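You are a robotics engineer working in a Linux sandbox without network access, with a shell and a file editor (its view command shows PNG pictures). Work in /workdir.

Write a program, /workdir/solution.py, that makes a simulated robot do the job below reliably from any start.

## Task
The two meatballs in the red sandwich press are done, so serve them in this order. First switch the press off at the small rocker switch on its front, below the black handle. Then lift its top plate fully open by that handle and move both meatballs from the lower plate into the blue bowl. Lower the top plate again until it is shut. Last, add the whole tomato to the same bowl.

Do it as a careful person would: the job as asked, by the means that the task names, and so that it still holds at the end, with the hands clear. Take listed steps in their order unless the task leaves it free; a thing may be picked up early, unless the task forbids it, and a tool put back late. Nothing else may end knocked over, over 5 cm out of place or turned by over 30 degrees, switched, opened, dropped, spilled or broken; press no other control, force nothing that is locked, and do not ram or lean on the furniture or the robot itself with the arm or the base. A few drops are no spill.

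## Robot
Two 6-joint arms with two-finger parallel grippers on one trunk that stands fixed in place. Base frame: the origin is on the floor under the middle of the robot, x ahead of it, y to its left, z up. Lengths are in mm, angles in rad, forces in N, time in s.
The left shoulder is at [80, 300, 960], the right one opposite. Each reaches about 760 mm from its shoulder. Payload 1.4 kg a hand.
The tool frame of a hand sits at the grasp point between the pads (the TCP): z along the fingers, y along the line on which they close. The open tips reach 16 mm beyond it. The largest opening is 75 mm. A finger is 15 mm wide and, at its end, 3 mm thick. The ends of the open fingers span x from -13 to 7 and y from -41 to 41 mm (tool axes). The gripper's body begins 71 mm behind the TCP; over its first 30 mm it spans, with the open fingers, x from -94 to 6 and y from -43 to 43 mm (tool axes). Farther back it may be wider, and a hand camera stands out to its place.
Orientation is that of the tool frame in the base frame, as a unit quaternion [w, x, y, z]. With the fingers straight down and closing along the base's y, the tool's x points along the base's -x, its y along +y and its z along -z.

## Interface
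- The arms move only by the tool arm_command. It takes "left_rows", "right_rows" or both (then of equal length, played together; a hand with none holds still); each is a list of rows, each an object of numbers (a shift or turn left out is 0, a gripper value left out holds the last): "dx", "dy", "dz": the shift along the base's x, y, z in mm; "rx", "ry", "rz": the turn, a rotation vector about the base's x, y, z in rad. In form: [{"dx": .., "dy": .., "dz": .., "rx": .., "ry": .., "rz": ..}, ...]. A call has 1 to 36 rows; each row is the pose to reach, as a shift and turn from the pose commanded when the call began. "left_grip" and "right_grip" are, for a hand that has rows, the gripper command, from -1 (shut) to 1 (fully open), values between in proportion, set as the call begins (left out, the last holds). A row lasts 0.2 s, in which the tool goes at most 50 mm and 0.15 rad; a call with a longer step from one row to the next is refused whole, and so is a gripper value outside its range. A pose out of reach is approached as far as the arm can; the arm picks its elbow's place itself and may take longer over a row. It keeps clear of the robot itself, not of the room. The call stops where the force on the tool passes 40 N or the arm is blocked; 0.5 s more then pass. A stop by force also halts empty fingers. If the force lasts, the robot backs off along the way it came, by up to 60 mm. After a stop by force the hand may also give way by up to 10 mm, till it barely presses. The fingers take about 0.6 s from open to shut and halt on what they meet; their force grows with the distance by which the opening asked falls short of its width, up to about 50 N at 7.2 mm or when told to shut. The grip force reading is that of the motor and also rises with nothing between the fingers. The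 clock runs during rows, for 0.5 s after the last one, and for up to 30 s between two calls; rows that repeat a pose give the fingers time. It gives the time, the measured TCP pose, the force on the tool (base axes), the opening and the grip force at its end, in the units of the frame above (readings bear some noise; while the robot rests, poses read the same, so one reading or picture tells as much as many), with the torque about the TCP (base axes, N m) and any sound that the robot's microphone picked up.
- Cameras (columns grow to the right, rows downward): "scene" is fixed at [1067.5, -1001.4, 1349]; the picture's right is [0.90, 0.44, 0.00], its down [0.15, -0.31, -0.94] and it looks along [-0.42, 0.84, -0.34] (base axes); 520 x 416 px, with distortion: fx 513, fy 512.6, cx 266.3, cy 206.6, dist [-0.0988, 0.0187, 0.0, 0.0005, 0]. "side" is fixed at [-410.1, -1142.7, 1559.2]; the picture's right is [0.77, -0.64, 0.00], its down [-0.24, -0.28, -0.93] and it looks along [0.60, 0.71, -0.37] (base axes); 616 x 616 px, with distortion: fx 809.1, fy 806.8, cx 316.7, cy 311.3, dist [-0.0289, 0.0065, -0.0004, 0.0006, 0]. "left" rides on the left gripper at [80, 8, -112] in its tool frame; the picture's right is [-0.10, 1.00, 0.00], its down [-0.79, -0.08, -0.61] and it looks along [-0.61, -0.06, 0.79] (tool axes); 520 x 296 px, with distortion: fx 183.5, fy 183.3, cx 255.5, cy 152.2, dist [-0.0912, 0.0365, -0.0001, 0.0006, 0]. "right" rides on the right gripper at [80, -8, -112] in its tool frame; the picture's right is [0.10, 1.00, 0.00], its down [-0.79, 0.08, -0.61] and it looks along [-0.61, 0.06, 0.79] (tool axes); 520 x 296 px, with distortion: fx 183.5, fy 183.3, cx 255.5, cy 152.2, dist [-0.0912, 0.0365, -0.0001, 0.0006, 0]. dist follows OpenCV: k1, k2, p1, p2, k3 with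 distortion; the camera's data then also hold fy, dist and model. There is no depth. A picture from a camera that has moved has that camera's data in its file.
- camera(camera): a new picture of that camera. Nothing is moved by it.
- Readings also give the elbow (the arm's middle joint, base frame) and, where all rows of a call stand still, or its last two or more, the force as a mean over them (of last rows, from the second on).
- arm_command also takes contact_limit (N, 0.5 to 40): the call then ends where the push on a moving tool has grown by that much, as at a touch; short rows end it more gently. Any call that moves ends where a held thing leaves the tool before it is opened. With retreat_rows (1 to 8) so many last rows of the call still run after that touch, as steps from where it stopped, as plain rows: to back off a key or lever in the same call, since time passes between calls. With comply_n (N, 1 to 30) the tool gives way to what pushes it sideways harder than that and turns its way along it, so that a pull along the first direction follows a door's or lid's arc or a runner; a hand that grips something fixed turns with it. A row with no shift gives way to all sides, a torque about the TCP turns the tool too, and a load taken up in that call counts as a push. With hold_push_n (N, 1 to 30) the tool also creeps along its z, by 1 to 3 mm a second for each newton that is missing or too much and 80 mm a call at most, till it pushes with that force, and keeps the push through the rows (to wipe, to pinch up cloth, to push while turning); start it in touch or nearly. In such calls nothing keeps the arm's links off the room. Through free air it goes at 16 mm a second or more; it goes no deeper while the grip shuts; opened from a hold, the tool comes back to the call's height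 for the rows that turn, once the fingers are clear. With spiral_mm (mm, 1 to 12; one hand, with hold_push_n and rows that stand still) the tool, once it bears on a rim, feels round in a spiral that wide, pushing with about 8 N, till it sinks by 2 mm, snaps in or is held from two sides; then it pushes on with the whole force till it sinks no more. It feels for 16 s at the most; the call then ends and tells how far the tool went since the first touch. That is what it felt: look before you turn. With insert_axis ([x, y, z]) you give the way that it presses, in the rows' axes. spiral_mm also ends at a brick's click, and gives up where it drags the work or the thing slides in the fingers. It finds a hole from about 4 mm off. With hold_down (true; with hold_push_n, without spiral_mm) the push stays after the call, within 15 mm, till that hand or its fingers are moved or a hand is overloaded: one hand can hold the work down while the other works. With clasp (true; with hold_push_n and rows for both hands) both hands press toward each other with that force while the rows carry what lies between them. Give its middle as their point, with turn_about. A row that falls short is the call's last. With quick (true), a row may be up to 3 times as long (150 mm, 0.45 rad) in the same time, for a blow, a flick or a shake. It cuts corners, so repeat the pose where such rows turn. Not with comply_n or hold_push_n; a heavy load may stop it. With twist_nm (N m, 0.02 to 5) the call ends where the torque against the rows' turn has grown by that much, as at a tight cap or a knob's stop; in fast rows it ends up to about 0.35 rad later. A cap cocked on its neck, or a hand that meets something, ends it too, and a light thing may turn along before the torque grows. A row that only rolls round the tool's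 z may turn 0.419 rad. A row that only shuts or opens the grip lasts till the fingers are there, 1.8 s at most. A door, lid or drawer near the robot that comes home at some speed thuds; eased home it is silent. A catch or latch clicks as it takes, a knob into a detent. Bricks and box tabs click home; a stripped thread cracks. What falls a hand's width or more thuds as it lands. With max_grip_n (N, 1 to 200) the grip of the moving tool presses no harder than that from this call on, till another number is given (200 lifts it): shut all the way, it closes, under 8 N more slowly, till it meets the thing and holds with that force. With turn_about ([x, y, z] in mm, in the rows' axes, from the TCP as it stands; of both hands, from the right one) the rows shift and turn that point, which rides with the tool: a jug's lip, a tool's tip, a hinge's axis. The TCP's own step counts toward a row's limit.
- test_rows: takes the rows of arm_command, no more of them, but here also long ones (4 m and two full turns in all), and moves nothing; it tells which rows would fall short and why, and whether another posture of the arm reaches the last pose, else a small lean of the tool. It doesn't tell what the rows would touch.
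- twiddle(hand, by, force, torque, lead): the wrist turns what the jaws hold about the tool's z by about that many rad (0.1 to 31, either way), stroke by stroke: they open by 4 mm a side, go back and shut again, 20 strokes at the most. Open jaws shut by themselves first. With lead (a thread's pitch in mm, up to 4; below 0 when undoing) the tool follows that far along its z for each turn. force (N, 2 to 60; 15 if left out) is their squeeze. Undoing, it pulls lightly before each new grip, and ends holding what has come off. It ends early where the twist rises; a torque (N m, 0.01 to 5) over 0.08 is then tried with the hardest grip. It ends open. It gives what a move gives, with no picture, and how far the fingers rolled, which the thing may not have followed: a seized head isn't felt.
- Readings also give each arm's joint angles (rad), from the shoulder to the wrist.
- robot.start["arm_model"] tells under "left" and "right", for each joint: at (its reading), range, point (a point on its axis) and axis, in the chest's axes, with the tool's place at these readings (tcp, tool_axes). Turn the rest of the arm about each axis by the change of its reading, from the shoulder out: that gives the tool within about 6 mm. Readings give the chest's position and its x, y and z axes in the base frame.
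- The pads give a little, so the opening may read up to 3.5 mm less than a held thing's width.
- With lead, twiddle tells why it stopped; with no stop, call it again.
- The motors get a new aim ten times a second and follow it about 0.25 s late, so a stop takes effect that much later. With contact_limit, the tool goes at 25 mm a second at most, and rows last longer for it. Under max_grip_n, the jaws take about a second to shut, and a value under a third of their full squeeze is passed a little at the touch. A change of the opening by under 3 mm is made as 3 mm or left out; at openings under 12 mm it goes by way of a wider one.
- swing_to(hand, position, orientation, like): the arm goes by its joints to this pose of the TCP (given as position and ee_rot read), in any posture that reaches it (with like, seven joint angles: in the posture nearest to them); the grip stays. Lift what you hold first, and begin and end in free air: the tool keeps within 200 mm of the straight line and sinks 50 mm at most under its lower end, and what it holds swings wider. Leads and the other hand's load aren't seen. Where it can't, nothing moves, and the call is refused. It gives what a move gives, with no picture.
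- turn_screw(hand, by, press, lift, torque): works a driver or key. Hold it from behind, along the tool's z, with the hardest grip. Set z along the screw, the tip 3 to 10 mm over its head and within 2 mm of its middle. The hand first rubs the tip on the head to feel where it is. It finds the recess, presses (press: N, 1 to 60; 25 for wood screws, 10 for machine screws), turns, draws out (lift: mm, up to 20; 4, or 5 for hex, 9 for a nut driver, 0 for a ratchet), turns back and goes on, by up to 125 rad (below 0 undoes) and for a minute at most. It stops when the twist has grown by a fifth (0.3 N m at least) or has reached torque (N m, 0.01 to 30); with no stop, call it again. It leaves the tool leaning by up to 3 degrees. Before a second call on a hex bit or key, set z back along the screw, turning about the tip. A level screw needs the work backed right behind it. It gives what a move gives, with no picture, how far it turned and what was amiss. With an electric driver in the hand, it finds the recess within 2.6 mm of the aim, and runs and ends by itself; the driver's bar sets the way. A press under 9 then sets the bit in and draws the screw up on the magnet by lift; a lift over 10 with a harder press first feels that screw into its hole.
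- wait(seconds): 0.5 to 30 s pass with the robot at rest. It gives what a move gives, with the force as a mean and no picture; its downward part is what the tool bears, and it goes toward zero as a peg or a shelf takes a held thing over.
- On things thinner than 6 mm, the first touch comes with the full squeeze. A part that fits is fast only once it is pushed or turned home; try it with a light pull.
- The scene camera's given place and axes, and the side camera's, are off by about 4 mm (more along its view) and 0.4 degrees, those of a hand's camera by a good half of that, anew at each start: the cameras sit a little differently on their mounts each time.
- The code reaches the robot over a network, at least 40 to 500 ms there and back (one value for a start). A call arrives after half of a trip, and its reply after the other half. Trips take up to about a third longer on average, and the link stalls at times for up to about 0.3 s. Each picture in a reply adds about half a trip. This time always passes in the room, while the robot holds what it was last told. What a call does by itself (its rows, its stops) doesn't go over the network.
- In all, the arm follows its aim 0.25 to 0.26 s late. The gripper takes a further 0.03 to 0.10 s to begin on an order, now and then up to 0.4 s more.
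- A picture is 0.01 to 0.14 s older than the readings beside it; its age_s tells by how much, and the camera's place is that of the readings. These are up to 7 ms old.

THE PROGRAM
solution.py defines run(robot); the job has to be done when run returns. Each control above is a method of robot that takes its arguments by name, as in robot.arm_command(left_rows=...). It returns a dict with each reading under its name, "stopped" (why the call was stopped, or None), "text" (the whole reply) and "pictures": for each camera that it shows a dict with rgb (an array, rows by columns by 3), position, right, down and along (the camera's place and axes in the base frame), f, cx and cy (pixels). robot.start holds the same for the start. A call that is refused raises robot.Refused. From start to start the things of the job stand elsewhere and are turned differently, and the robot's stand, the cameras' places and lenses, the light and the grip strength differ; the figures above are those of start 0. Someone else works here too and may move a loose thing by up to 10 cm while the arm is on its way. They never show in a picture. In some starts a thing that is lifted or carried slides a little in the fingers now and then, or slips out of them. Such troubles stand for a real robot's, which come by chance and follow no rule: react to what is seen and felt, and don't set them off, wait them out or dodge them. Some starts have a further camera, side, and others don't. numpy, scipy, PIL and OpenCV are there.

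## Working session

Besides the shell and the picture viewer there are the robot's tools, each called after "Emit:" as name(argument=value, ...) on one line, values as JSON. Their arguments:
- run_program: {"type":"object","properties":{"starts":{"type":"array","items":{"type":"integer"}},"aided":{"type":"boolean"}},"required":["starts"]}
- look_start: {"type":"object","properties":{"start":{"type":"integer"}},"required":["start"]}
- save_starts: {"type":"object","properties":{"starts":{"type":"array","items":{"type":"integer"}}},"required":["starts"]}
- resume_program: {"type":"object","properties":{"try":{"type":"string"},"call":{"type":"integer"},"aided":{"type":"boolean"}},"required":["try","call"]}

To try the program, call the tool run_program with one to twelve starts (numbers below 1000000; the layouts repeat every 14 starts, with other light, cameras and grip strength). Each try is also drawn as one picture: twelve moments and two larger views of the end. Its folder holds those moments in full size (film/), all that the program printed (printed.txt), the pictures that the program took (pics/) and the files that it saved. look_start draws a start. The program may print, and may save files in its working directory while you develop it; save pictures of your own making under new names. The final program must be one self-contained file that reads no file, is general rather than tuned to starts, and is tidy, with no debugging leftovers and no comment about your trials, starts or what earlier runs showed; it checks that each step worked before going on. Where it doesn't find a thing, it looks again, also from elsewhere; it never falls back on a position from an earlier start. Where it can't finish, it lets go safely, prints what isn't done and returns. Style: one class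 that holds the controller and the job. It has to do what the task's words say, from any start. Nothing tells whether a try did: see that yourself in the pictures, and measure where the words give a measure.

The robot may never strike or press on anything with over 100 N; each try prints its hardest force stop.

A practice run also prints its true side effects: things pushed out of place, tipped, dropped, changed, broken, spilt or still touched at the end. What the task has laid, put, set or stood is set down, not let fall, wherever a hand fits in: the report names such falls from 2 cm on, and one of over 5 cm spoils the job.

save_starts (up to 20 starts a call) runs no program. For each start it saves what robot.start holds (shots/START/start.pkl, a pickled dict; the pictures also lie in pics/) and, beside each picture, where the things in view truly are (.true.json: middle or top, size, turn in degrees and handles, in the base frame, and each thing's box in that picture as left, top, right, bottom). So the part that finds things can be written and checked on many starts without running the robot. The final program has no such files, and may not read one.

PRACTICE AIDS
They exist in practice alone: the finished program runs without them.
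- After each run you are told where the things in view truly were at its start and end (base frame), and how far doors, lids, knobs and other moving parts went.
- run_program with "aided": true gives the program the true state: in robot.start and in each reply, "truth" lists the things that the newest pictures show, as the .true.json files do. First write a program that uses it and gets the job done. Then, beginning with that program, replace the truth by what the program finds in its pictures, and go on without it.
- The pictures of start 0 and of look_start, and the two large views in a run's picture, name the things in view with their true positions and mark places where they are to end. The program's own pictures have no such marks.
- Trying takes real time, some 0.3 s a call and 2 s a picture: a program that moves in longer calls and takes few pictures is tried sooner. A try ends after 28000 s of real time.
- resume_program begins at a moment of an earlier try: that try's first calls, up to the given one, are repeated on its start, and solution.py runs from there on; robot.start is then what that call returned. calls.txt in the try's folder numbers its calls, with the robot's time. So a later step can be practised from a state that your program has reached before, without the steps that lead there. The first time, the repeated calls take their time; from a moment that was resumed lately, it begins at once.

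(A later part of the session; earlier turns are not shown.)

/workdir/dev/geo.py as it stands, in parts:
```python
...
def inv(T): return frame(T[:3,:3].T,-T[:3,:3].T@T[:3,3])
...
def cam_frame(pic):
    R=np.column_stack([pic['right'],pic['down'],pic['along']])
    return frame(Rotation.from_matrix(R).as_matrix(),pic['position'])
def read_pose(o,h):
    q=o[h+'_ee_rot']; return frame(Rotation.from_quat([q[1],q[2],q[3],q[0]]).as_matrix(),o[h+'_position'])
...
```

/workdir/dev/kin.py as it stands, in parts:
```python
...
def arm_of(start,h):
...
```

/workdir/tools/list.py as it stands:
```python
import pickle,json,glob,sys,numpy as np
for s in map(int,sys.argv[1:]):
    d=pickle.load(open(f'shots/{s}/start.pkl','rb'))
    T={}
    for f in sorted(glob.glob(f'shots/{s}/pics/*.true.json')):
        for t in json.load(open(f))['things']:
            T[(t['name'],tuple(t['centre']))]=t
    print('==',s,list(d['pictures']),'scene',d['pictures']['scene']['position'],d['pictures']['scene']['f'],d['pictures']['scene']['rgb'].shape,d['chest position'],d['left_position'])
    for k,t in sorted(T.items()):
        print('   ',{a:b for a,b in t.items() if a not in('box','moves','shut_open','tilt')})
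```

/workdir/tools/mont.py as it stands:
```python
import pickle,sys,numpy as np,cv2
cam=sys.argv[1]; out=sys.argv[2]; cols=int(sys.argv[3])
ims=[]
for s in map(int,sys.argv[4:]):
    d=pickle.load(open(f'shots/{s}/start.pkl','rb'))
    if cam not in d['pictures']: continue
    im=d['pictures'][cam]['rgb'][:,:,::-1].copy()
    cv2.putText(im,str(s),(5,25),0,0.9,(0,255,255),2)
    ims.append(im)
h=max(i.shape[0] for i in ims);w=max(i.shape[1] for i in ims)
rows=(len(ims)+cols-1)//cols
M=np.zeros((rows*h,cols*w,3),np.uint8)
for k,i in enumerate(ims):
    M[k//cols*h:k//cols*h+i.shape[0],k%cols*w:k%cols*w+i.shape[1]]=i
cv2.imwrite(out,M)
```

View /workdir/start0/pics/000_scene.png

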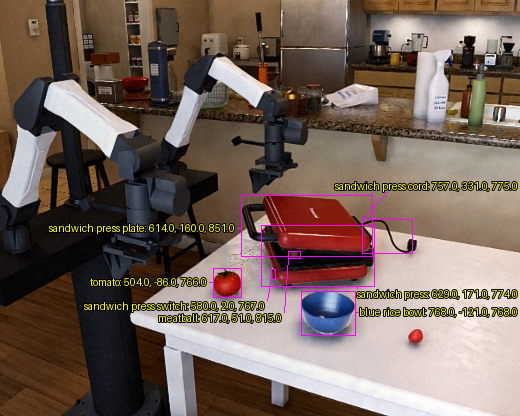

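```bash
cd /workdir; python tools/mont.py scene v/m.png 4 0 1 2 3 4 5 6 7 8 9 10 11; python tools/list.py 0 1 2 3 4 5 6 7 8 9 10 11 12 13; cat shots/1/pics/000_scene.true.json | head -c 3500; cat runs/002_start1/printed.txt | head -20
```

```text
== 0 ['scene', 'right', 'left', 'side'] scene [ 1067.5 -1001.4  1349. ] 513.0 (416, 520, 3) [-0.2, -0.1, 960.1] [397.8, 300.7, 886.0]
    {'name': 'blue rice bowl', 'centre': [768.0, -121.0, 768.0], 'size': [112.0, 112.0, 56.0], 'yaw': 94.0, 'foot_top_z': [740.0, 796.0]}
    {'name': 'meatball', 'centre': [562.0, 111.0, 815.0], 'size': [34.0, 34.0, 34.0], 'yaw': -88.0, 'foot_top_z': [798.0, 832.0]}
    {'name': 'meatball', 'centre': [617.0, 51.0, 815.0], 'size': [34.0, 34.0, 34.0], 'yaw': 79.0, 'foot_top_z': [798.0, 832.0]}
    {'name': 'sandwich press', 'centre': [629.0, 171.0, 774.0], 'size': [300.0, 263.0, 67.0], 'yaw': -55.0, 'foot_top_z': [740.0, 807.0]}
    {'name': 'sandwich press cord', 'centre': [757.0, 331.0, 775.0], 'corners': [[853.0, 307.0, 755.0], [749.0, 399.0, 791.0], [688.0, 365.0, 775.0], [739.0, 247.0, 754.0]], 'top_z': 792.0}
    {'name': 'sandwich press plate', 'centre': [614.0, 160.0, 851.0], 'handles': [[483.0, 68.0, 864.0]], 'axis': [-0.57, 0.82, 0.0], 'pivot': [726.0, 238.0, 811.0], 'now': 7.4}
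    {'name': 'sandwich press switch', 'centre': [580.0, 2.0, 767.0], 'handles': [[580.0, 2.0, 760.0]], 'axis': [0.57, -0.82, 0.0], 'pivot': [582.0, 3.0, 768.0], 'now': 7.0}
    {'name': 'tomato', 'centre': [504.0, -86.0, 766.0], 'size': [66.0, 66.0, 51.0], 'yaw': 19.0, 'foot_top_z': [740.0, 791.0]}
== 1 ['scene', 'right', 'left', 'side'] scene [ 983.7 -722.6 1196.6] 416.6 (416, 520, 3) [0.0, 0.1, 960.1] [396.6, 300.4, 884.7]
    {'name': 'blue rice bowl', 'centre': [779.0, -182.0, 768.0], 'size': [112.0, 112.0, 56.0], 'yaw': -90.0, 'foot_top_z': [740.0, 796.0]}
    {'name': 'meatball', 'centre': [546.0, 136.0, 815.0], 'size': [34.0, 34.0, 34.0], 'yaw': -87.0, 'foot_top_z': [798.0, 832.0]}
    {'name': 'meatball', 'centre': [645.0, 6.0, 815.0], 'size': [34.0, 34.0, 34.0], 'yaw': 73.0, 'foot_top_z': [798.0, 832.0]}
    {'name': 'sandwich press', 'centre': [629.0, 121.0, 774.0], 'size': [300.0, 263.0, 67.0], 'yaw': -55.0, 'foot_top_z': [740.0, 807.0]}
    {'name': 'sandwich press cord', 'centre': [757.0, 281.0, 775.0], 'corners': [[853.0, 257.0, 755.0], [749.0, 349.0, 791.0], [688.0, 315.0, 775.0], [739.0, 197.0, 754.0]], 'top_z': 792.0}
    {'name': 'sandwich press plate', 'centre': [614.0, 110.0, 854.0], 'handles': [[484.0, 19.0, 870.0]], 'axis': [-0.57, 0.82, 0.0], 'pivot': [726.0, 188.0, 811.0], 'now': 8.6}
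    {'name': 'sandwich press switch', 'centre': [580.0, -48.0, 767.0], 'handles': [[580.0, -48.0, 760.0]], 'axis': [0.57, -0.82, 0.0], 'pivot': [582.0, -47.0, 768.0], 'now': 7.0}
    {'name': 'tomato', 'centre': [526.0, -210.0, 766.0], 'size': [66.0, 66.0, 51.0], 'yaw': -122.0, 'foot_top_z': [740.0, 791.0]}
== 2 ['scene', 'right', 'left', 'side'] scene [ 1011.3 -1060.1  1216.5] 513.0 (416, 520, 3) [-0.1, -0.1, 960.0] [305.3, 301.5, 888.4]
    {'name': 'blue rice bowl', 'centre': [693.0, -144.0, 768.0], 'size': [112.0, 112.0, 56.0], 'yaw': 107.0, 'foot_top_z': [740.0, 796.0]}
    {'name': 'meatball', 'centre': [465.0, 103.0, 815.0], 'size': [34.0, 34.0, 34.0], 'yaw': 24.0, 'foot_top_z': [798.0, 832.0]}
    {'name': 'meatball', 'centre': [520.0, 29.0, 815.0], 'size': [34.0, 34.0, 34.0], 'yaw': -64.0, 'foot_top_z': [798.0, 832.0]}
    {'name': 'sandwich press', 'centre': [529.0, 171.0, 774.0], 'size': [300.0, 263.0, 67.0], 'yaw': -55.0, 'foot_top_z': [740.0, 807.0]}
    {'name': 'sandwich press cord', 'centre': [657.0, 331.0, 775.0], 'corners': [[753.0, 307.0, 755.0], [649.0, 399.0, 791.0], [588.0, 365.0, 775.0], [639.0, 247.0, 754.0]], 'top_z': 792.0}
    {'name': 'sandwich press plate', 'centre': [514.0, 159.0, 850.0], 'handles': [[382.0, 68.0, 862.0]], 'axis': [-0.57, 0.82, 0.0], 'pivot': [626.0, 238.0, 811.0], 'now': 7.0}
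    {'name': 'sandwich press switch', 'centre': [480.0, 2.0, 767.0], 'handles': [[480.0, 2.0, 760.0]], 'axis': [0.57, -0.82, 0.0], 'pivot': [482.0, 3.0, 768.0], 'now': 7.0}
    {'name': 'tomato', 'centre': [404.0, -74.0, 766.0], 'size': [66.0, 66.0, 51.0], 'yaw': -90.0, 'foot_top_z': [740.0, 791.0]}
== 3 ['scene', 'right', 'left', 'side'] scene [1246.1 -189.5 1818.9] 513.0 (416, 520, 3) [0.1, 0.1, 960.0] [398.0, 300.5, 885.5]
    {'name': 'blue rice bowl', 'centre': [617.0, -130.0, 768.0], 'size': [112.0, 112.0, 56.0], 'yaw': -160.0, 'foot_top_z': [740.0, 796.0]}
    {'name': 'meatball', 'centre': [553.0, 104.0, 815.0], 'size': [34.0, 34.0, 34.0], 'yaw': -58.0, 'foot_top_z': [798.0, 832.0]}
    {'name': 'sandwich press', 'centre': [579.0, 171.0, 774.0], 'size': [300.0, 263.0, 67.0], 'yaw': -55.0, 'foot_top_z': [740.0, 807.0]}
    {'name': 'sandwich press cord', 'centre': [707.0, 331.0, 775.0], 'corners': [[803.0, 307.0, 755.0], [699.0, 399.0, 791.0], [638.0, 365.0, 775.0], [689.0, 247.0, 754.0]], 'top_z': 792.0}
    {'name': 'sandwich press plate', 'centre': [564.0, 160.0, 853.0], 'handles': [[433.0, 68.0, 868.0]], 'axis': [-0.57, 0.82, 0.0], 'pivot': [676.0, 238.0, 811.0], 'now': 8.2}
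    {'name': 'sandwich press plug', 'centre': [800.0, 350.0, 754.0], 'size': [26.0, 24.0, 28.0], 'yaw': -90.0, 'foot_top_z': [740.0, 768.0]}
    {'name': 'sandwich press switch', 'centre': [530.0, 2.0, 767.0], 'handles': [[530.0, 2.0, 760.0]], 'axis': [0.57, -0.82, 0.0], 'pivot': [532.0, 3.0, 768.0], 'now': 7.0}
    {'name': 'tomato', 'centre': [367.0, -199.0, 766.0], 'size': [66.0, 66.0, 51.0], 'yaw': 144.0, 'foot_top_z': [740.0, 791.0]}
== 4 ['scene', 'right', 'left', 'side'] scene [1081.7 -421.  1878.1] 513.0 (416, 520, 3) [0.0, 0.1, 960.2] [398.3, 302.7, 885.3]
    {'name': 'blue rice bowl', 'centre': [588.0, -133.0, 768.0], 'size': [112.0, 112.0, 56.0], 'yaw': 130.0, 'foot_top_z': [740.0, 796.0]}
    {'name': 'meatball', 'centre': [506.0, 136.0, 815.0], 'size': [34.0, 34.0, 34.0], 'yaw': -168.0, 'foot_top_z': [798.0, 832.0]}
    {'name': 'meatball', 'centre': [559.0, 64.0, 815.0], 'size': [34.0, 34.0, 34.0], 'yaw': -28.0, 'foot_top_z': [798.0, 832.0]}
    {'name': 'sandwich press', 'centre': [579.0, 171.0, 774.0], 'size': [300.0, 263.0, 67.0], 'yaw': -55.0, 'foot_top_z': [740.0, 807.0]}
    {'name': 'sandwich press cord', 'centre': [707.0, 331.0, 775.0], 'corners': [[803.0, 307.0, 755.0], [699.0, 399.0, 791.0], [638.0, 365.0, 775.0], [689.0, 247.0, 754.0]], 'top_z': 792.0}
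    {'name': 'sandwich press plate', 'centre': [564.0, 160.0, 851.0], 'handles': [[433.0, 68.0, 864.0]], 'axis': [-0.57, 0.82, 0.0], 'pivot': [676.0, 238.0, 811.0], 'now': 7.4}
    {'name': 'sandwich press plug', 'centre': [800.0, 350.0, 754.0], 'size': [26.0, 24.0, 28.0], 'yaw': -90.0, 'foot_top_z': [740.0, 768.0]}
    {'name': 'sandwich press switch', 'centre': [530.0, 2.0, 767.0], 'handles': [[530.0, 2.0, 760.0]], 'axis': [0.57, -0.82, 0.0], 'pivot': [532.0, 3.0, 768.0], 'now': 7.0}
    {'name': 'tomato', 'centre': [366.0, -194.0, 766.0], 'size': [66.0, 66.0, 51.0], 'yaw': 28.0, 'foot_top_z': [740.0, 791.0]}
== 5 ['scene', 'right', 'left', 'side'] scene [ -17.1 -673.2 1158.1] 513.0 (416, 520, 3) [0.1, 0.1, 960.1] [399.4, 303.2, 885.7]
    {'name': 'blue rice bowl', 'centre': [597.0, -164.0, 768.0], 'size': [112.0, 112.0, 56.0], 'yaw': 101.0, 'foot_top_z': [740.0, 796.0]}
    {'name': 'meatball', 'centre': [514.0, 158.0, 815.0], 'size': [34.0, 34.0, 34.0], 'yaw': 55.0, 'foot_top_z': [798.0, 832.0]}
    {'name': 'meatball', 'centre': [571.0, 51.0, 815.0], 'size': [34.0, 34.0, 34.0], 'yaw': 142.0, 'foot_top_z': [798.0, 832.0]}
    {'name': 'sandwich press', 'centre': [579.0, 171.0, 774.0], 'size': [300.0, 263.0, 67.0], 'yaw': -55.0, 'foot_top_z': [740.0, 807.0]}
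    {'name': 'sandwich press cord', 'centre': [707.0, 331.0, 775.0], 'corners': [[803.0, 307.0, 755.0], [699.0, 399.0, 791.0], [638.0, 365.0, 775.0], [689.0, 247.0, 754.0]], 'top_z': 792.0}
    {'name': 'sandwich press plate', 'centre': [564.0, 160.0, 853.0], 'handles': [[433.0, 68.0, 868.0]], 'axis': [-0.57, 0.82, 0.0], 'pivot': [676.0, 238.0, 811.0], 'now': 8.2}
    {'name': 'sandwich press plug', 'centre': [800.0, 350.0, 754.0], 'size': [26.0, 24.0, 28.0], 'yaw': -90.0, 'foot_top_z': [740.0, 768.0]}
    {'name': 'sandwich press switch', 'centre': [530.0, 2.0, 767.0], 'handles': [[530.0, 2.0, 760.0]], 'axis': [0.57, -0.82, 0.0], 'pivot': [532.0, 3.0, 768.0], 'now': 7.0}
    {'name': 'tomato', 'centre': [424.0, -104.0, 766.0], 'size': [66.0, 66.0, 51.0], 'yaw': -14.0, 'foot_top_z': [740.0, 791.0]}
== 6 ['scene', 'right', 'left', 'side'] scene [  957.3 -1048.1  1316.6] 513.0 (416, 520, 3) [-0.1, 0.1, 959.9] [396.8, 302.5, 884.9]
    {'name': 'blue rice bowl', 'centre': [641.0, -169.0, 768.0], 'size': [112.0, 112.0, 56.0], 'yaw': 133.0, 'foot_top_z': [740.0, 796.0]}
    {'name': 'meatball', 'centre': [560.0, 13.0, 815.0], 'size': [34.0, 34.0, 34.0], 'yaw': -151.0, 'foot_top_z': [798.0, 832.0]}
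    {'name': 'sandwich press', 'centre': [579.0, 121.0, 774.0], 'size': [300.0, 263.0, 67.0], 'yaw': -55.0, 'foot_top_z': [740.0, 807.0]}
    {'name': 'sandwich press cord', 'centre': [707.0, 281.0, 775.0], 'corners': [[803.0, 257.0, 755.0], [699.0, 349.0, 791.0], [638.0, 315.0, 775.0], [689.0, 197.0, 754.0]], 'top_z': 792.0}
    {'name': 'sandwich press plate', 'centre': [564.0, 110.0, 852.0], 'handles': [[433.0, 18.0, 866.0]], 'axis': [-0.57, 0.82, 0.0], 'pivot': [676.0, 188.0, 811.0], 'now': 7.8}
    {'name': 'sandwich press plug', 'centre': [800.0, 300.0, 754.0], 'size': [26.0, 24.0, 28.0], 'yaw': -90.0, 'foot_top_z': [740.0, 768.0]}
    {'name': 'sandwich press switch', 'centre': [530.0, -48.0, 767.0], 'handles': [[530.0, -48.0, 760.0]], 'axis': [0.57, -0.82, 0.0], 'pivot': [532.0, -47.0, 768.0], 'now': 7.0}
    {'name': 'tomato', 'centre': [497.0, -248.0, 766.0], 'size': [66.0, 66.0, 51.0], 'yaw': 7.0, 'foot_top_z': [740.0, 791.0]}
== 7 ['scene', 'right', 'left', 'side'] scene [1254.2 -404.5 1877. ] 500.3 (416, 520, 3) [-0.1, -0.0, 959.9] [396.5, 301.0, 884.9]
    {'name': 'blue rice bowl', 'centre': [735.0, -181.0, 768.0], 'size': [112.0, 112.0, 56.0], 'yaw': -106.0, 'foot_top_z': [740.0, 796.0]}
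    {'name': 'meatball', 'centre': [523.0, 156.0, 815.0], 'size': [34.0, 34.0, 34.0], 'yaw': 37.0, 'foot_top_z': [798.0, 832.0]}
    {'name': 'meatball', 'centre': [582.0, 28.0, 815.0], 'size': [34.0, 34.0, 34.0], 'yaw': 28.0, 'foot_top_z': [798.0, 832.0]}
    {'name': 'sandwich press', 'centre': [629.0, 121.0, 774.0], 'size': [300.0, 263.0, 67.0], 'yaw': -55.0, 'foot_top_z': [740.0, 807.0]}
    {'name': 'sandwich press cord', 'centre': [757.0, 281.0, 775.0], 'corners': [[853.0, 257.0, 755.0], [749.0, 349.0, 791.0], [688.0, 315.0, 775.0], [739.0, 197.0, 754.0]], 'top_z': 792.0}
    {'name': 'sandwich press plate', 'centre': [614.0, 110.0, 852.0], 'handles': [[483.0, 18.0, 866.0]], 'axis': [-0.57, 0.82, 0.0], 'pivot': [726.0, 188.0, 811.0], 'now': 7.9}
    {'name': 'sandwich press switch', 'centre': [580.0, -48.0, 767.0], 'handles': [[580.0, -48.0, 760.0]], 'axis': [0.57, -0.82, 0.0], 'pivot': [582.0, -47.0, 768.0], 'now': 7.0}
    {'name': 'tomato', 'centre': [547.0, -218.0, 766.0], 'size': [66.0, 66.0, 51.0], 'yaw': -4.0, 'foot_top_z': [740.0, 791.0]}
== 8 ['scene', 'right', 'left', 'side'] scene [1043.9 -584.1 1401.7] 383.9 (416, 520, 3) [0.1, -0.1, 960.0] [397.9, 302.8, 885.3]
    {'name': 'blue rice bowl', 'centre': [753.0, -168.0, 768.0], 'size': [112.0, 112.0, 56.0], 'yaw': 130.0, 'foot_top_z': [740.0, 796.0]}
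    {'name': 'meatball', 'centre': [537.0, 191.0, 815.0], 'size': [34.0, 34.0, 34.0], 'yaw': -160.0, 'foot_top_z': [798.0, 832.0]}
    {'name': 'meatball', 'centre': [619.0, 38.0, 815.0], 'size': [34.0, 34.0, 34.0], 'yaw': -40.0, 'foot_top_z': [798.0, 832.0]}
    {'name': 'sandwich press', 'centre': [629.0, 171.0, 774.0], 'size': [300.0, 263.0, 67.0], 'yaw': -55.0, 'foot_top_z': [740.0, 807.0]}
    {'name': 'sandwich press cord', 'centre': [757.0, 331.0, 775.0], 'corners': [[853.0, 307.0, 755.0], [749.0, 399.0, 791.0], [688.0, 365.0, 775.0], [739.0, 247.0, 754.0]], 'top_z': 792.0}
    {'name': 'sandwich press plate', 'centre': [614.0, 160.0, 852.0], 'handles': [[483.0, 68.0, 867.0]], 'axis': [-0.57, 0.82, 0.0], 'pivot': [726.0, 238.0, 811.0], 'now': 8.0}
    {'name': 'sandwich press switch', 'centre': [580.0, 2.0, 767.0], 'handles': [[580.0, 2.0, 760.0]], 'axis': [0.57, -0.82, 0.0], 'pivot': [582.0, 3.0, 768.0], 'now': 7.0}
    {'name': 'tomato', 'centre': [552.0, -96.0, 766.0], 'size': [66.0, 66.0, 51.0], 'yaw': 95.0, 'foot_top_z': [740.0, 791.0]}
== 9 ['scene', 'right', 'left', 'side'] scene [  603.  -1194.9  1157.9] 513.0 (416, 520, 3) [-0.0, 0.0, 959.9] [397.2, 300.9, 885.2]
    {'name': 'blue rice bowl', 'centre': [752.0, -162.0, 768.0], 'size': [112.0, 112.0, 56.0], 'yaw': 81.0, 'foot_top_z': [740.0, 796.0]}
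    {'name': 'meatball', 'centre': [497.0, 152.0, 815.0], 'size': [34.0, 34.0, 34.0], 'yaw': -90.0, 'foot_top_z': [798.0, 832.0]}
    {'name': 'meatball', 'centre': [582.0, 94.0, 815.0], 'size': [34.0, 34.0, 34.0], 'yaw': -128.0, 'foot_top_z': [798.0, 832.0]}
    {'name': 'sandwich press', 'centre': [629.0, 121.0, 774.0], 'size': [300.0, 263.0, 67.0], 'yaw': -55.0, 'foot_top_z': [740.0, 807.0]}
    {'name': 'sandwich press cord', 'centre': [757.0, 281.0, 775.0], 'corners': [[853.0, 257.0, 755.0], [749.0, 349.0, 791.0], [688.0, 315.0, 775.0], [739.0, 197.0, 754.0]], 'top_z': 792.0}
    {'name': 'sandwich press plate', 'centre': [614.0, 110.0, 853.0], 'handles': [[484.0, 18.0, 870.0]], 'axis': [-0.57, 0.82, 0.0], 'pivot': [726.0, 188.0, 811.0], 'now': 8.5}
    {'name': 'sandwich press switch', 'centre': [580.0, -48.0, 767.0], 'handles': [[580.0, -48.0, 760.0]], 'axis': [0.57, -0.82, 0.0], 'pivot': [582.0, -47.0, 768.0], 'now': 7.0}
    {'name': 'tomato', 'centre': [581.0, -199.0, 766.0], 'size': [66.0, 66.0, 51.0], 'yaw': 29.0, 'foot_top_z': [740.0, 791.0]}
== 10 ['scene', 'right', 'left', 'side'] scene [ 853.5 -745.8 1163.6] 438.4 (416, 520, 3) [-0.1, -0.1, 959.9] [397.1, 300.6, 885.3]
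    {'name': 'blue rice bowl', 'centre': [673.0, -156.0, 768.0], 'size': [112.0, 112.0, 56.0], 'yaw': 155.0, 'foot_top_z': [740.0, 796.0]}
    {'name': 'meatball', 'centre': [493.0, 139.0, 815.0], 'size': [34.0, 34.0, 34.0], 'yaw': 107.0, 'foot_top_z': [798.0, 832.0]}
    {'name': 'meatball', 'centre': [542.0, 57.0, 815.0], 'size': [34.0, 34.0, 34.0], 'yaw': -13.0, 'foot_top_z': [798.0, 832.0]}
    {'name': 'sandwich press', 'centre': [579.0, 171.0, 774.0], 'size': [300.0, 263.0, 67.0], 'yaw': -55.0, 'foot_top_z': [740.0, 807.0]}
    {'name': 'sandwich press cord', 'centre': [707.0, 331.0, 775.0], 'corners': [[803.0, 307.0, 755.0], [699.0, 399.0, 791.0], [638.0, 365.0, 775.0], [689.0, 247.0, 754.0]], 'top_z': 792.0}
    {'name': 'sandwich press plate', 'centre': [564.0, 159.0, 850.0], 'handles': [[432.0, 68.0, 862.0]], 'axis': [-0.57, 0.82, 0.0], 'pivot': [676.0, 238.0, 811.0], 'now': 7.0}
    {'name': 'sandwich press plug', 'centre': [800.0, 350.0, 754.0], 'size': [26.0, 24.0, 28.0], 'yaw': -90.0, 'foot_top_z': [740.0, 768.0]}
    {'name': 'sandwich press switch', 'centre': [530.0, 2.0, 767.0], 'handles': [[530.0, 2.0, 760.0]], 'axis': [0.57, -0.82, 0.0], 'pivot': [532.0, 3.0, 768.0], 'now': 7.0}
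    {'name': 'tomato', 'centre': [546.0, -168.0, 766.0], 'size': [66.0, 66.0, 51.0], 'yaw': -169.0, 'foot_top_z': [740.0, 791.0]}
== 11 ['scene', 'right', 'left', 'side'] scene [ 609.2 -862.2 1136.5] 455.1 (416, 520, 3) [-0.0, 0.1, 960.1] [397.3, 299.4, 885.1]
    {'name': 'blue rice bowl', 'centre': [670.0, -226.0, 768.0], 'size': [112.0, 112.0, 56.0], 'yaw': -70.0, 'foot_top_z': [740.0, 796.0]}
    {'name': 'meatball', 'centre': [606.0, 57.0, 815.0], 'size': [34.0, 34.0, 34.0], 'yaw': 29.0, 'foot_top_z': [798.0, 832.0]}
    {'name': 'meatball', 'centre': [627.0, 2.0, 815.0], 'size': [34.0, 34.0, 34.0], 'yaw': -92.0, 'foot_top_z': [798.0, 832.0]}
    {'name': 'sandwich press', 'centre': [629.0, 121.0, 774.0], 'size': [300.0, 263.0, 67.0], 'yaw': -55.0, 'foot_top_z': [740.0, 807.0]}
    {'name': 'sandwich press cord', 'centre': [757.0, 281.0, 775.0], 'corners': [[853.0, 257.0, 755.0], [749.0, 349.0, 791.0], [688.0, 315.0, 775.0], [739.0, 197.0, 754.0]], 'top_z': 792.0}
    {'name': 'sandwich press plate', 'centre': [614.0, 110.0, 853.0], 'handles': [[484.0, 18.0, 869.0]], 'axis': [-0.57, 0.82, 0.0], 'pivot': [726.0, 188.0, 811.0], 'now': 8.4}
    {'name': 'sandwich press switch', 'centre': [580.0, -48.0, 767.0], 'handles': [[580.0, -48.0, 760.0]], 'axis': [0.57, -0.82, 0.0], 'pivot': [582.0, -47.0, 768.0], 'now': 7.0}
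    {'name': 'tomato', 'centre': [486.0, -134.0, 766.0], 'size': [66.0, 66.0, 51.0], 'yaw': 160.0, 'foot_top_z': [740.0, 791.0]}
== 12 ['scene', 'right', 'left', 'side'] scene [  853.5 -1125.8  1260.2] 513.0 (416, 520, 3) [0.0, 0.0, 959.9] [398.1, 303.0, 885.7]
    {'name': 'blue rice bowl', 'centre': [766.0, -128.0, 768.0], 'size': [112.0, 112.0, 56.0], 'yaw': 16.0, 'foot_top_z': [740.0, 796.0]}
    {'name': 'meatball', 'centre': [563.0, 164.0, 815.0], 'size': [34.0, 34.0, 34.0], 'yaw': 39.0, 'foot_top_z': [798.0, 832.0]}
    {'name': 'meatball', 'centre': [611.0, 79.0, 815.0], 'size': [34.0, 34.0, 34.0], 'yaw': -119.0, 'foot_top_z': [798.0, 832.0]}
    {'name': 'sandwich press', 'centre': [629.0, 171.0, 774.0], 'size': [300.0, 263.0, 67.0], 'yaw': -55.0, 'foot_top_z': [740.0, 807.0]}
    {'name': 'sandwich press cord', 'centre': [757.0, 331.0, 775.0], 'corners': [[853.0, 307.0, 755.0], [749.0, 399.0, 791.0], [688.0, 365.0, 775.0], [739.0, 247.0, 754.0]], 'top_z': 792.0}
    {'name': 'sandwich press plate', 'centre': [614.0, 160.0, 853.0], 'handles': [[483.0, 68.0, 869.0]], 'axis': [-0.57, 0.82, 0.0], 'pivot': [726.0, 238.0, 811.0], 'now': 8.3}
    {'name': 'sandwich press switch', 'centre': [580.0, 2.0, 767.0], 'handles': [[580.0, 2.0, 760.0]], 'axis': [0.57, -0.82, 0.0], 'pivot': [582.0, 3.0, 768.0], 'now': 7.0}
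    {'name': 'tomato', 'centre': [524.0, -116.0, 766.0], 'size': [66.0, 66.0, 51.0], 'yaw': -89.0, 'foot_top_z': [740.0, 791.0]}
== 13 ['scene', 'right', 'left', 'side'] scene [ 624.3 -834.9 1258.8] 455.5 (416, 520, 3) [0.0, 0.1, 960.2] [397.4, 298.7, 885.1]
    {'name': 'blue rice bowl', 'centre': [775.0, -200.0, 768.0], 'size': [112.0, 112.0, 56.0], 'yaw': 178.0, 'foot_top_z': [740.0, 796.0]}
    {'name': 'meatball', 'centre': [563.0, 109.0, 815.0], 'size': [34.0, 34.0, 34.0], 'yaw': 43.0, 'foot_top_z': [798.0, 832.0]}
    {'name': 'meatball', 'centre': [593.0, 10.0, 815.0], 'size': [34.0, 34.0, 34.0], 'yaw': 132.0, 'foot_top_z': [798.0, 832.0]}
    {'name': 'sandwich press', 'centre': [629.0, 121.0, 774.0], 'size': [300.0, 263.0, 67.0], 'yaw': -55.0, 'foot_top_z': [740.0, 807.0]}
    {'name': 'sandwich press cord', 'centre': [757.0, 281.0, 775.0], 'corners': [[853.0, 257.0, 755.0], [749.0, 349.0, 791.0], [688.0, 315.0, 775.0], [739.0, 197.0, 754.0]], 'top_z': 792.0}
    {'name': 'sandwich press plate', 'centre': [614.0, 110.0, 853.0], 'handles': [[483.0, 18.0, 868.0]], 'axis': [-0.57, 0.82, 0.0], 'pivot': [726.0, 188.0, 811.0], 'now': 8.2}
    {'name': 'sandwich press switch', 'centre': [580.0, -48.0, 767.0], 'handles': [[580.0, -48.0, 760.0]], 'axis': [0.57, -0.82, 0.0], 'pivot': [582.0, -47.0, 768.0], 'now': 7.0}
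    {'name': 'tomato', 'centre': [504.0, -192.0, 766.0], 'size': [66.0, 66.0, 51.0], 'yaw': 62.0, 'foot_top_z': [740.0, 791.0]}
{"time_s": 0.0, "things": [{"name": "sandwich press switch", "centre": [580.0, -48.0, 767.0], "handles": [[580.0, -48.0, 760.0]], "moves": "turns", "axis": [0.57, -0.82, 0.0], "pivot": [582.0, -47.0, 768.0], "now": 7.0, "shut_open": [-7.0, 7.0], "box": [278, 264, 281, 276]}, {"name": "sandwich press plate", "centre": [614.0, 110.0, 854.0], "handles": [[484.0, 19.0, 870.0]], "moves": "turns", "axis": [-0.57, 0.82, 0.0], "pivot": [726.0, 188.0, 811.0], "now": 8.6, "shut_open": [0.0, 100.0], "box": [254, 181, 399, 256]}, {"name": "meatball", "centre": [645.0, 6.0, 815.0], "size": [34.0, 34.0, 34.0], "yaw": 73.0, "tilt": 0, "foot_top_z": [798.0, 832.0], "box": [311, 245, 325, 257]}, {"name": "blue rice bowl", "centre": [779.0, -182.0, 768.0], "size": [112.0, 112.0, 56.0], "yaw": -90.0, "tilt": 0, "foot_top_z": [740.0, 796.0], "box": [304, 301, 375, 360]}, {"name": "meatball", "centre": [546.0, 136.0, 815.0], "size": [34.0, 34.0, 34.0], "yaw": -87.0, "tilt": 0, "foot_top_z": [798.0, 832.0]}, {"name": "tomato", "centre": [526.0, -210.0, 766.0], "size": [66.0, 66.0, 51.0], "yaw": -122.0, "tilt": 0, "foot_top_z": [740.0, 791.0], "box": [191, 280, 227, 315]}, {"name": "sandwich press", "centre": [629.0, 121.0, 774.0], "size": [300.0, 263.0, 67.0], "yaw": -55.0, "tilt": 0, "foot_top_z": [740.0, 807.0], "box": [277, 216, 400, 286]}, {"name": "sandwich press cord", "centre": [757.0, 281.0, 775.0], "corners": [[853.0, 257.0, 755.0], [749.0, 349.0, 791.0], [688.0, 315.0, 775.0], [739.0, 197.0, 754.0]], "top_z": 792.0, "box": [388, 216, 444, 256]}]}/workdir/runs/002_start1 True 3.13.15 (main, Aug  5 2026, 12:25:43) [GCC 15.3.0] ['Refused', 'start']
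1 arm_command 2.7 2.0 None []
   err [-0.6 -3.3  1.1] [-0.4 -0.1 -0.7] [2.2, 0.4, 0.7] [0.33, 0.443, 0.0, 1.552, 0.808, 1.485, -0.257]
clock: 2.0
left_position: [396.6, 300.6, 884.7]
left_ee_rot: [-0.001, 0.0, 1.0, -0.004]
left_contact_force: [0.5, -0.3, -0.4]
left_ft_torque: [-0.01, 0.01, -0.02]
left_grip_width: 75.1
left_finger_force: 0.1
left_joint angles: [-0.005, 0.468, 0.0, 1.627, 1.049, 1.564, -0.005]
left_elbow: [198.9, 301.0, 1196.0]
right_position: [457.2, -160.9, 911.1]
right_ee_rot: [0.166, -0.291, 0.941, 0.048]
right_contact_force: [2.2, 0.4, 0.7]
right_ft_torque: [-0.01, 0.07, -0.05]
right_grip_width: 75.1
right_finger_force: 0.1
right_joint angles: [0.33, 0.443, 0.0, 1.552, 0.808, 1.485, -0.257]
right_elbow: [186.1, -257.1, 1198.0]
```

View /workdir/v/m.png

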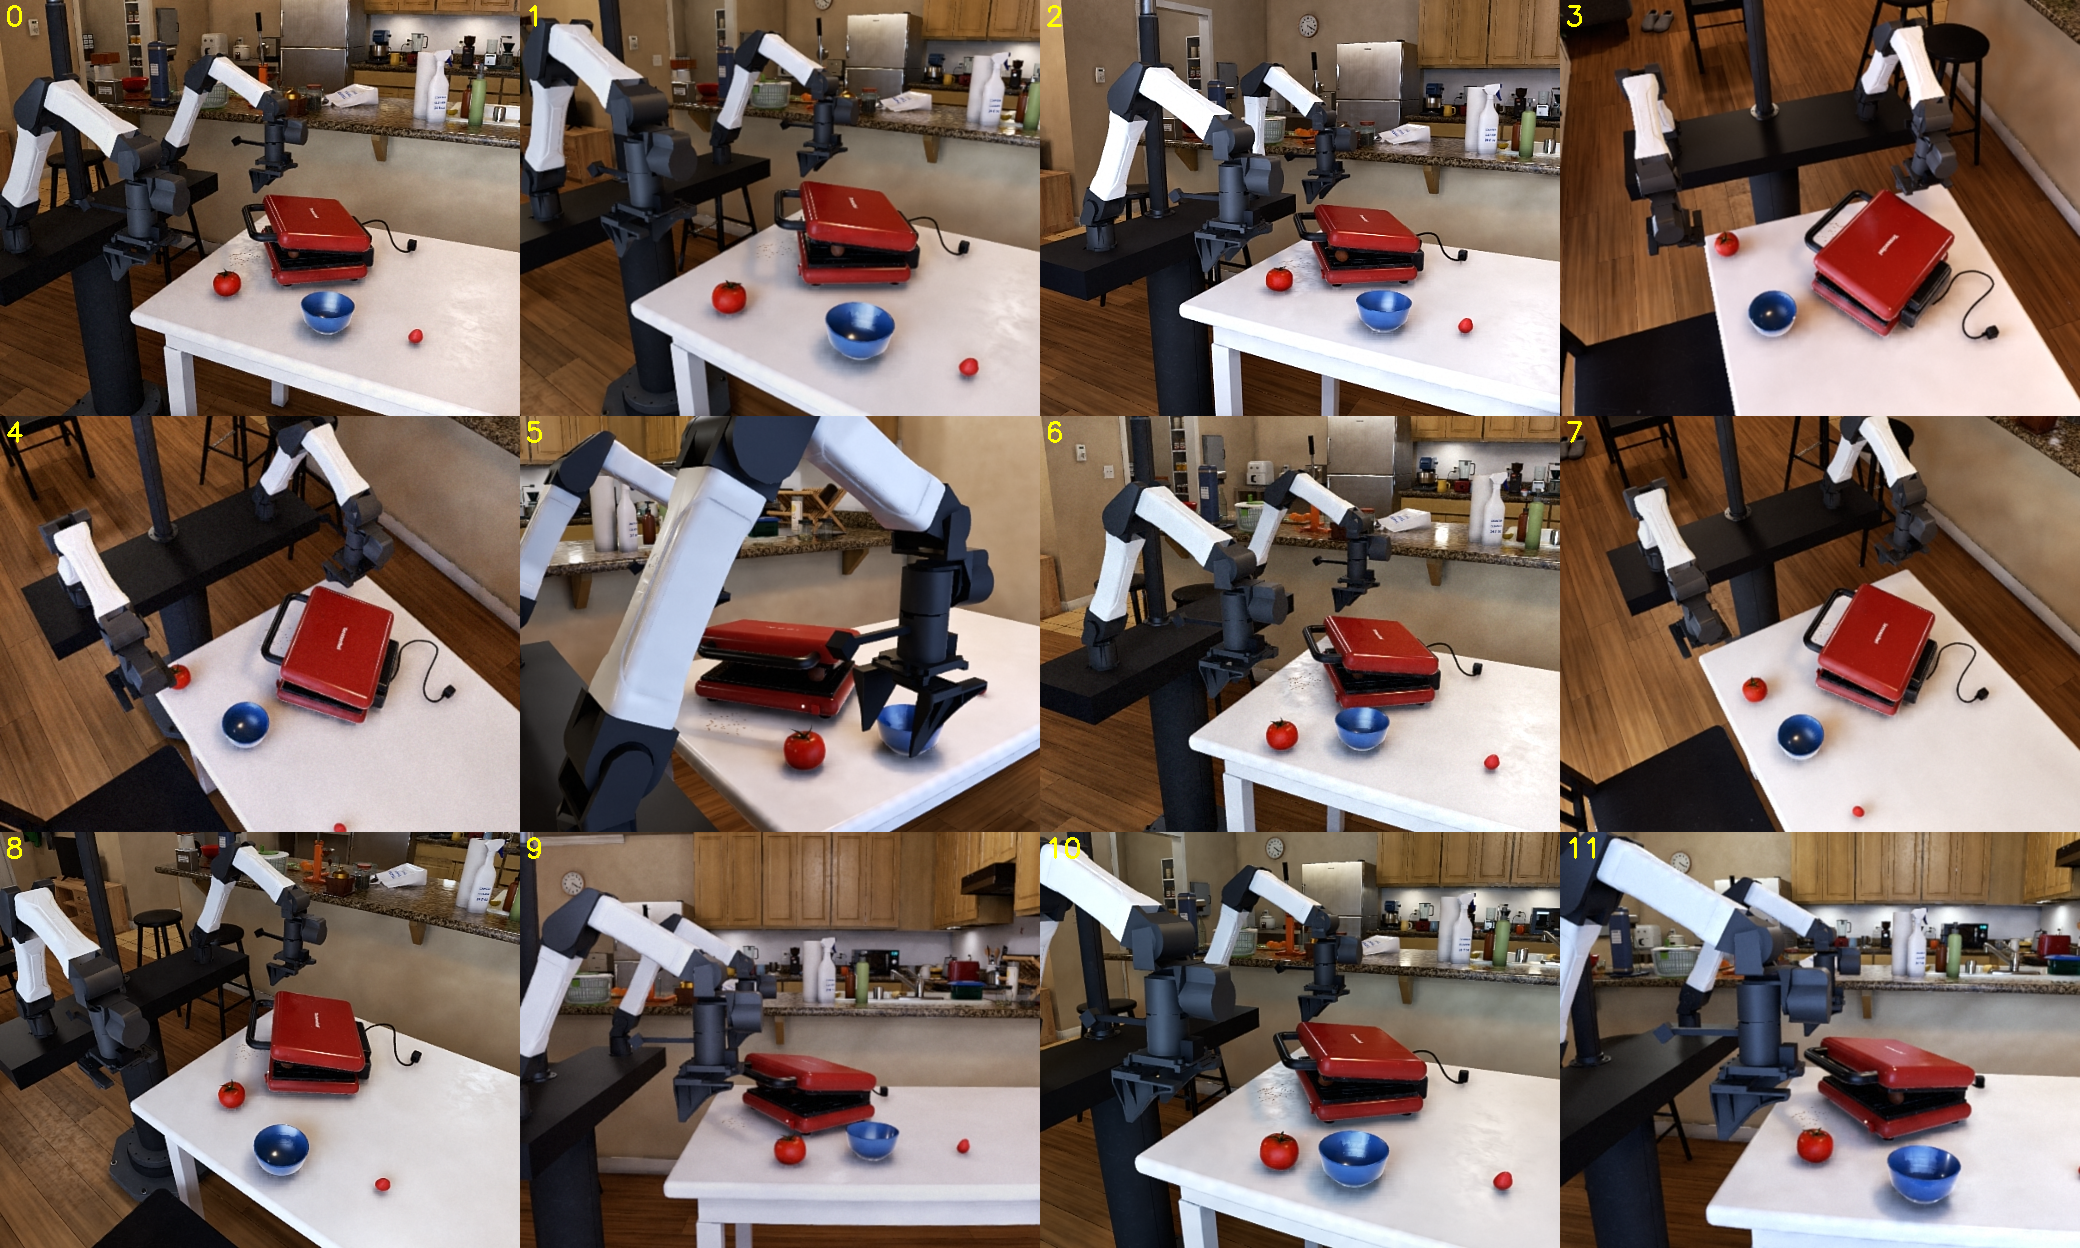

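```bash
cd /workdir/dev; python - <<'E'
import pickle,numpy as np
from kin import *
from vis import *
np.set_printoptions(precision=4,suppress=True,linewidth=170)
L=pickle.load(open('../runs/003_start2/log.pkl','rb'))
s=L[0][2]
for h in('left','right'):
    arm=arm_of(s,h);print(arm['range'].T,arm['zero'],arm['sign'],arm['point'],arm['axis'],arm['jut'],sep='\n')
    print(inv(read_pose(s,h))@cam_frame(s['pictures'][h]))
p=s['pictures']['right'];print({k:v for k,v in p.items() if k!='rgb'})
last=s
for n,k,o in L[1:24]:
    if n=='camera':
        h=k['camera'];print((inv(read_pose(last,h))@cam_frame(o['pictures'][h]))[:3,3],o['pictures'][h]['age_s'],o['text'][:80])
    else: last=o
print(last['text'])
E
```

```text
[[-2.5831 -1.5359  0.0349 -1.5359  0.0349 -2.0595]
 [ 3.0194  2.0595  3.0543  1.5359  3.1067  2.0595]]
[-0.0001  1.5706  0.24   -0.2398  1.5708 -0.0001]
[-1. -1.  1.  1.  1. -1.]
[[  59.9  299.9  919.1]
 [  79.9  299.9  960. ]
 [ 115.   299.8 1221.7]
 [ 349.5  299.6 1128.7]
 [ 388.9  299.6 1054.7]
 [ 349.4  299.9 1019.4]]
[[ 0.      0.     -1.    ]
 [ 0.0009  1.      0.    ]
 [ 0.0009  1.      0.    ]
 [ 0.0009  1.      0.    ]
 [ 1.     -0.0009 -0.0014]
 [ 0.0014 -0.0084  1.    ]]
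20.000000000000007
[[  -0.0976   -0.7868   -0.6094   79.2652]
 [   0.9952   -0.0776   -0.0591    7.2179]
 [  -0.0008   -0.6123    0.7907 -111.4857]
 [   0.        0.        0.        1.    ]]
[[-2.5831 -1.5359  0.0349 -1.5359  0.0349 -2.0595]
 [ 3.0194  2.0595  3.0543  1.5359  3.1067  2.0595]]
[ 0.      1.571   0.2401 -0.2402  1.5707  0.    ]
[ 1. -1.  1.  1. -1.  1.]
[[  59.9 -300.1  919.1]
 [  79.9 -300.   960. ]
 [ 198.9 -299.6 1195.6]
 [ 441.  -298.8 1124.7]
 [ 480.6 -298.6 1050.8]
 [ 441.1 -298.6 1015.4]]
[[ 0.      0.      1.    ]
 [-0.0035  1.      0.    ]
 [-0.0035  1.      0.    ]
 [-0.0035  1.      0.    ]
 [-1.     -0.0035 -0.0012]
 [ 0.0012  0.006  -1.    ]]
20.000249998437525
[[   0.0986   -0.7875   -0.6083   80.1283]
 [   0.9951    0.0774    0.0611   -8.3431]
 [  -0.001    -0.6114    0.7913 -112.714 ]
 [   0.        0.        0.        1.    ]]
{'position': array([ 317. , -307.5,  996.8]), 'right': array([-0.1046,  0.9944,  0.0068]), 'down': array([0.7858, 0.0785, 0.6134]), 'along': array([ 0.6095,  0.0695, -0.7897]), 'f': 183.5, 'cx': 255.5, 'cy': 152.2, 'fy': 183.3, 'dist': array([-0.0912,  0.0365, -0.0001,  0.0006,  0.    ]), 'model': 'radial', 'age_s': 0.039}
[  79.4191   -7.1947 -113.1194] 0.03 taken
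[  80.351    -8.0118 -112.6131] 0.026 taken
[  80.1278   -8.1662 -112.9705] 0.026 taken
[  80.4162   -8.067  -113.1145] 0.054 taken
[  79.5692   -8.138  -113.3935] 0.038 taken
[  79.3422   -7.7331 -113.1587] 0.037 taken
[  80.4302   -7.5239 -112.9941] 0.022 taken
[  79.9805   -7.722  -112.586 ] 0.054 taken
[  80.3369   -7.5862 -113.8097] 0.027 taken
[  79.873    -7.4491 -112.6545] 0.025 taken
[  80.2881   -7.3683 -112.8455] 0.053 taken
clock: 31.7
left_position: [305.3, 301.5, 888.4]
left_ee_rot: [-0.001, 0.003, 1.0, 0.004]
left_contact_force: [0.8, 0.6, 0.1]
left_ft_torque: [-0.04, -0.01, -0.02]
left_grip_width: 75.1
left_finger_force: 0.1
left_joint angles: [0.002, 0.133, 0.0, 2.054, 0.955, 1.58, -0.005]
left_elbow: [115.2, 299.9, 1222.0]
right_position: [392.6, -154.8, 973.1]
right_ee_rot: [0.144, -0.187, 0.961, 0.147]
right_contact_force: [-1.2, -0.1, -1.0]
right_ft_torque: [-0.01, -0.01, 0.02]
right_grip_width: 75.1
right_finger_force: 0.0
right_joint angles: [0.3, 0.206, 0.0, 1.637, 0.969, 1.314, -0.042]
right_elbow: [131.0, -278.1, 1218.1]
right joints allow a turn about the tool's z of: [2.094, -2.094]
chest position: [-0.1, -0.1, 960.0]
chest axes: [[1.0, 0.0, 0.0], [0.0, 1.0, 0.0], [0.0, 0.0, 1.0]]
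```

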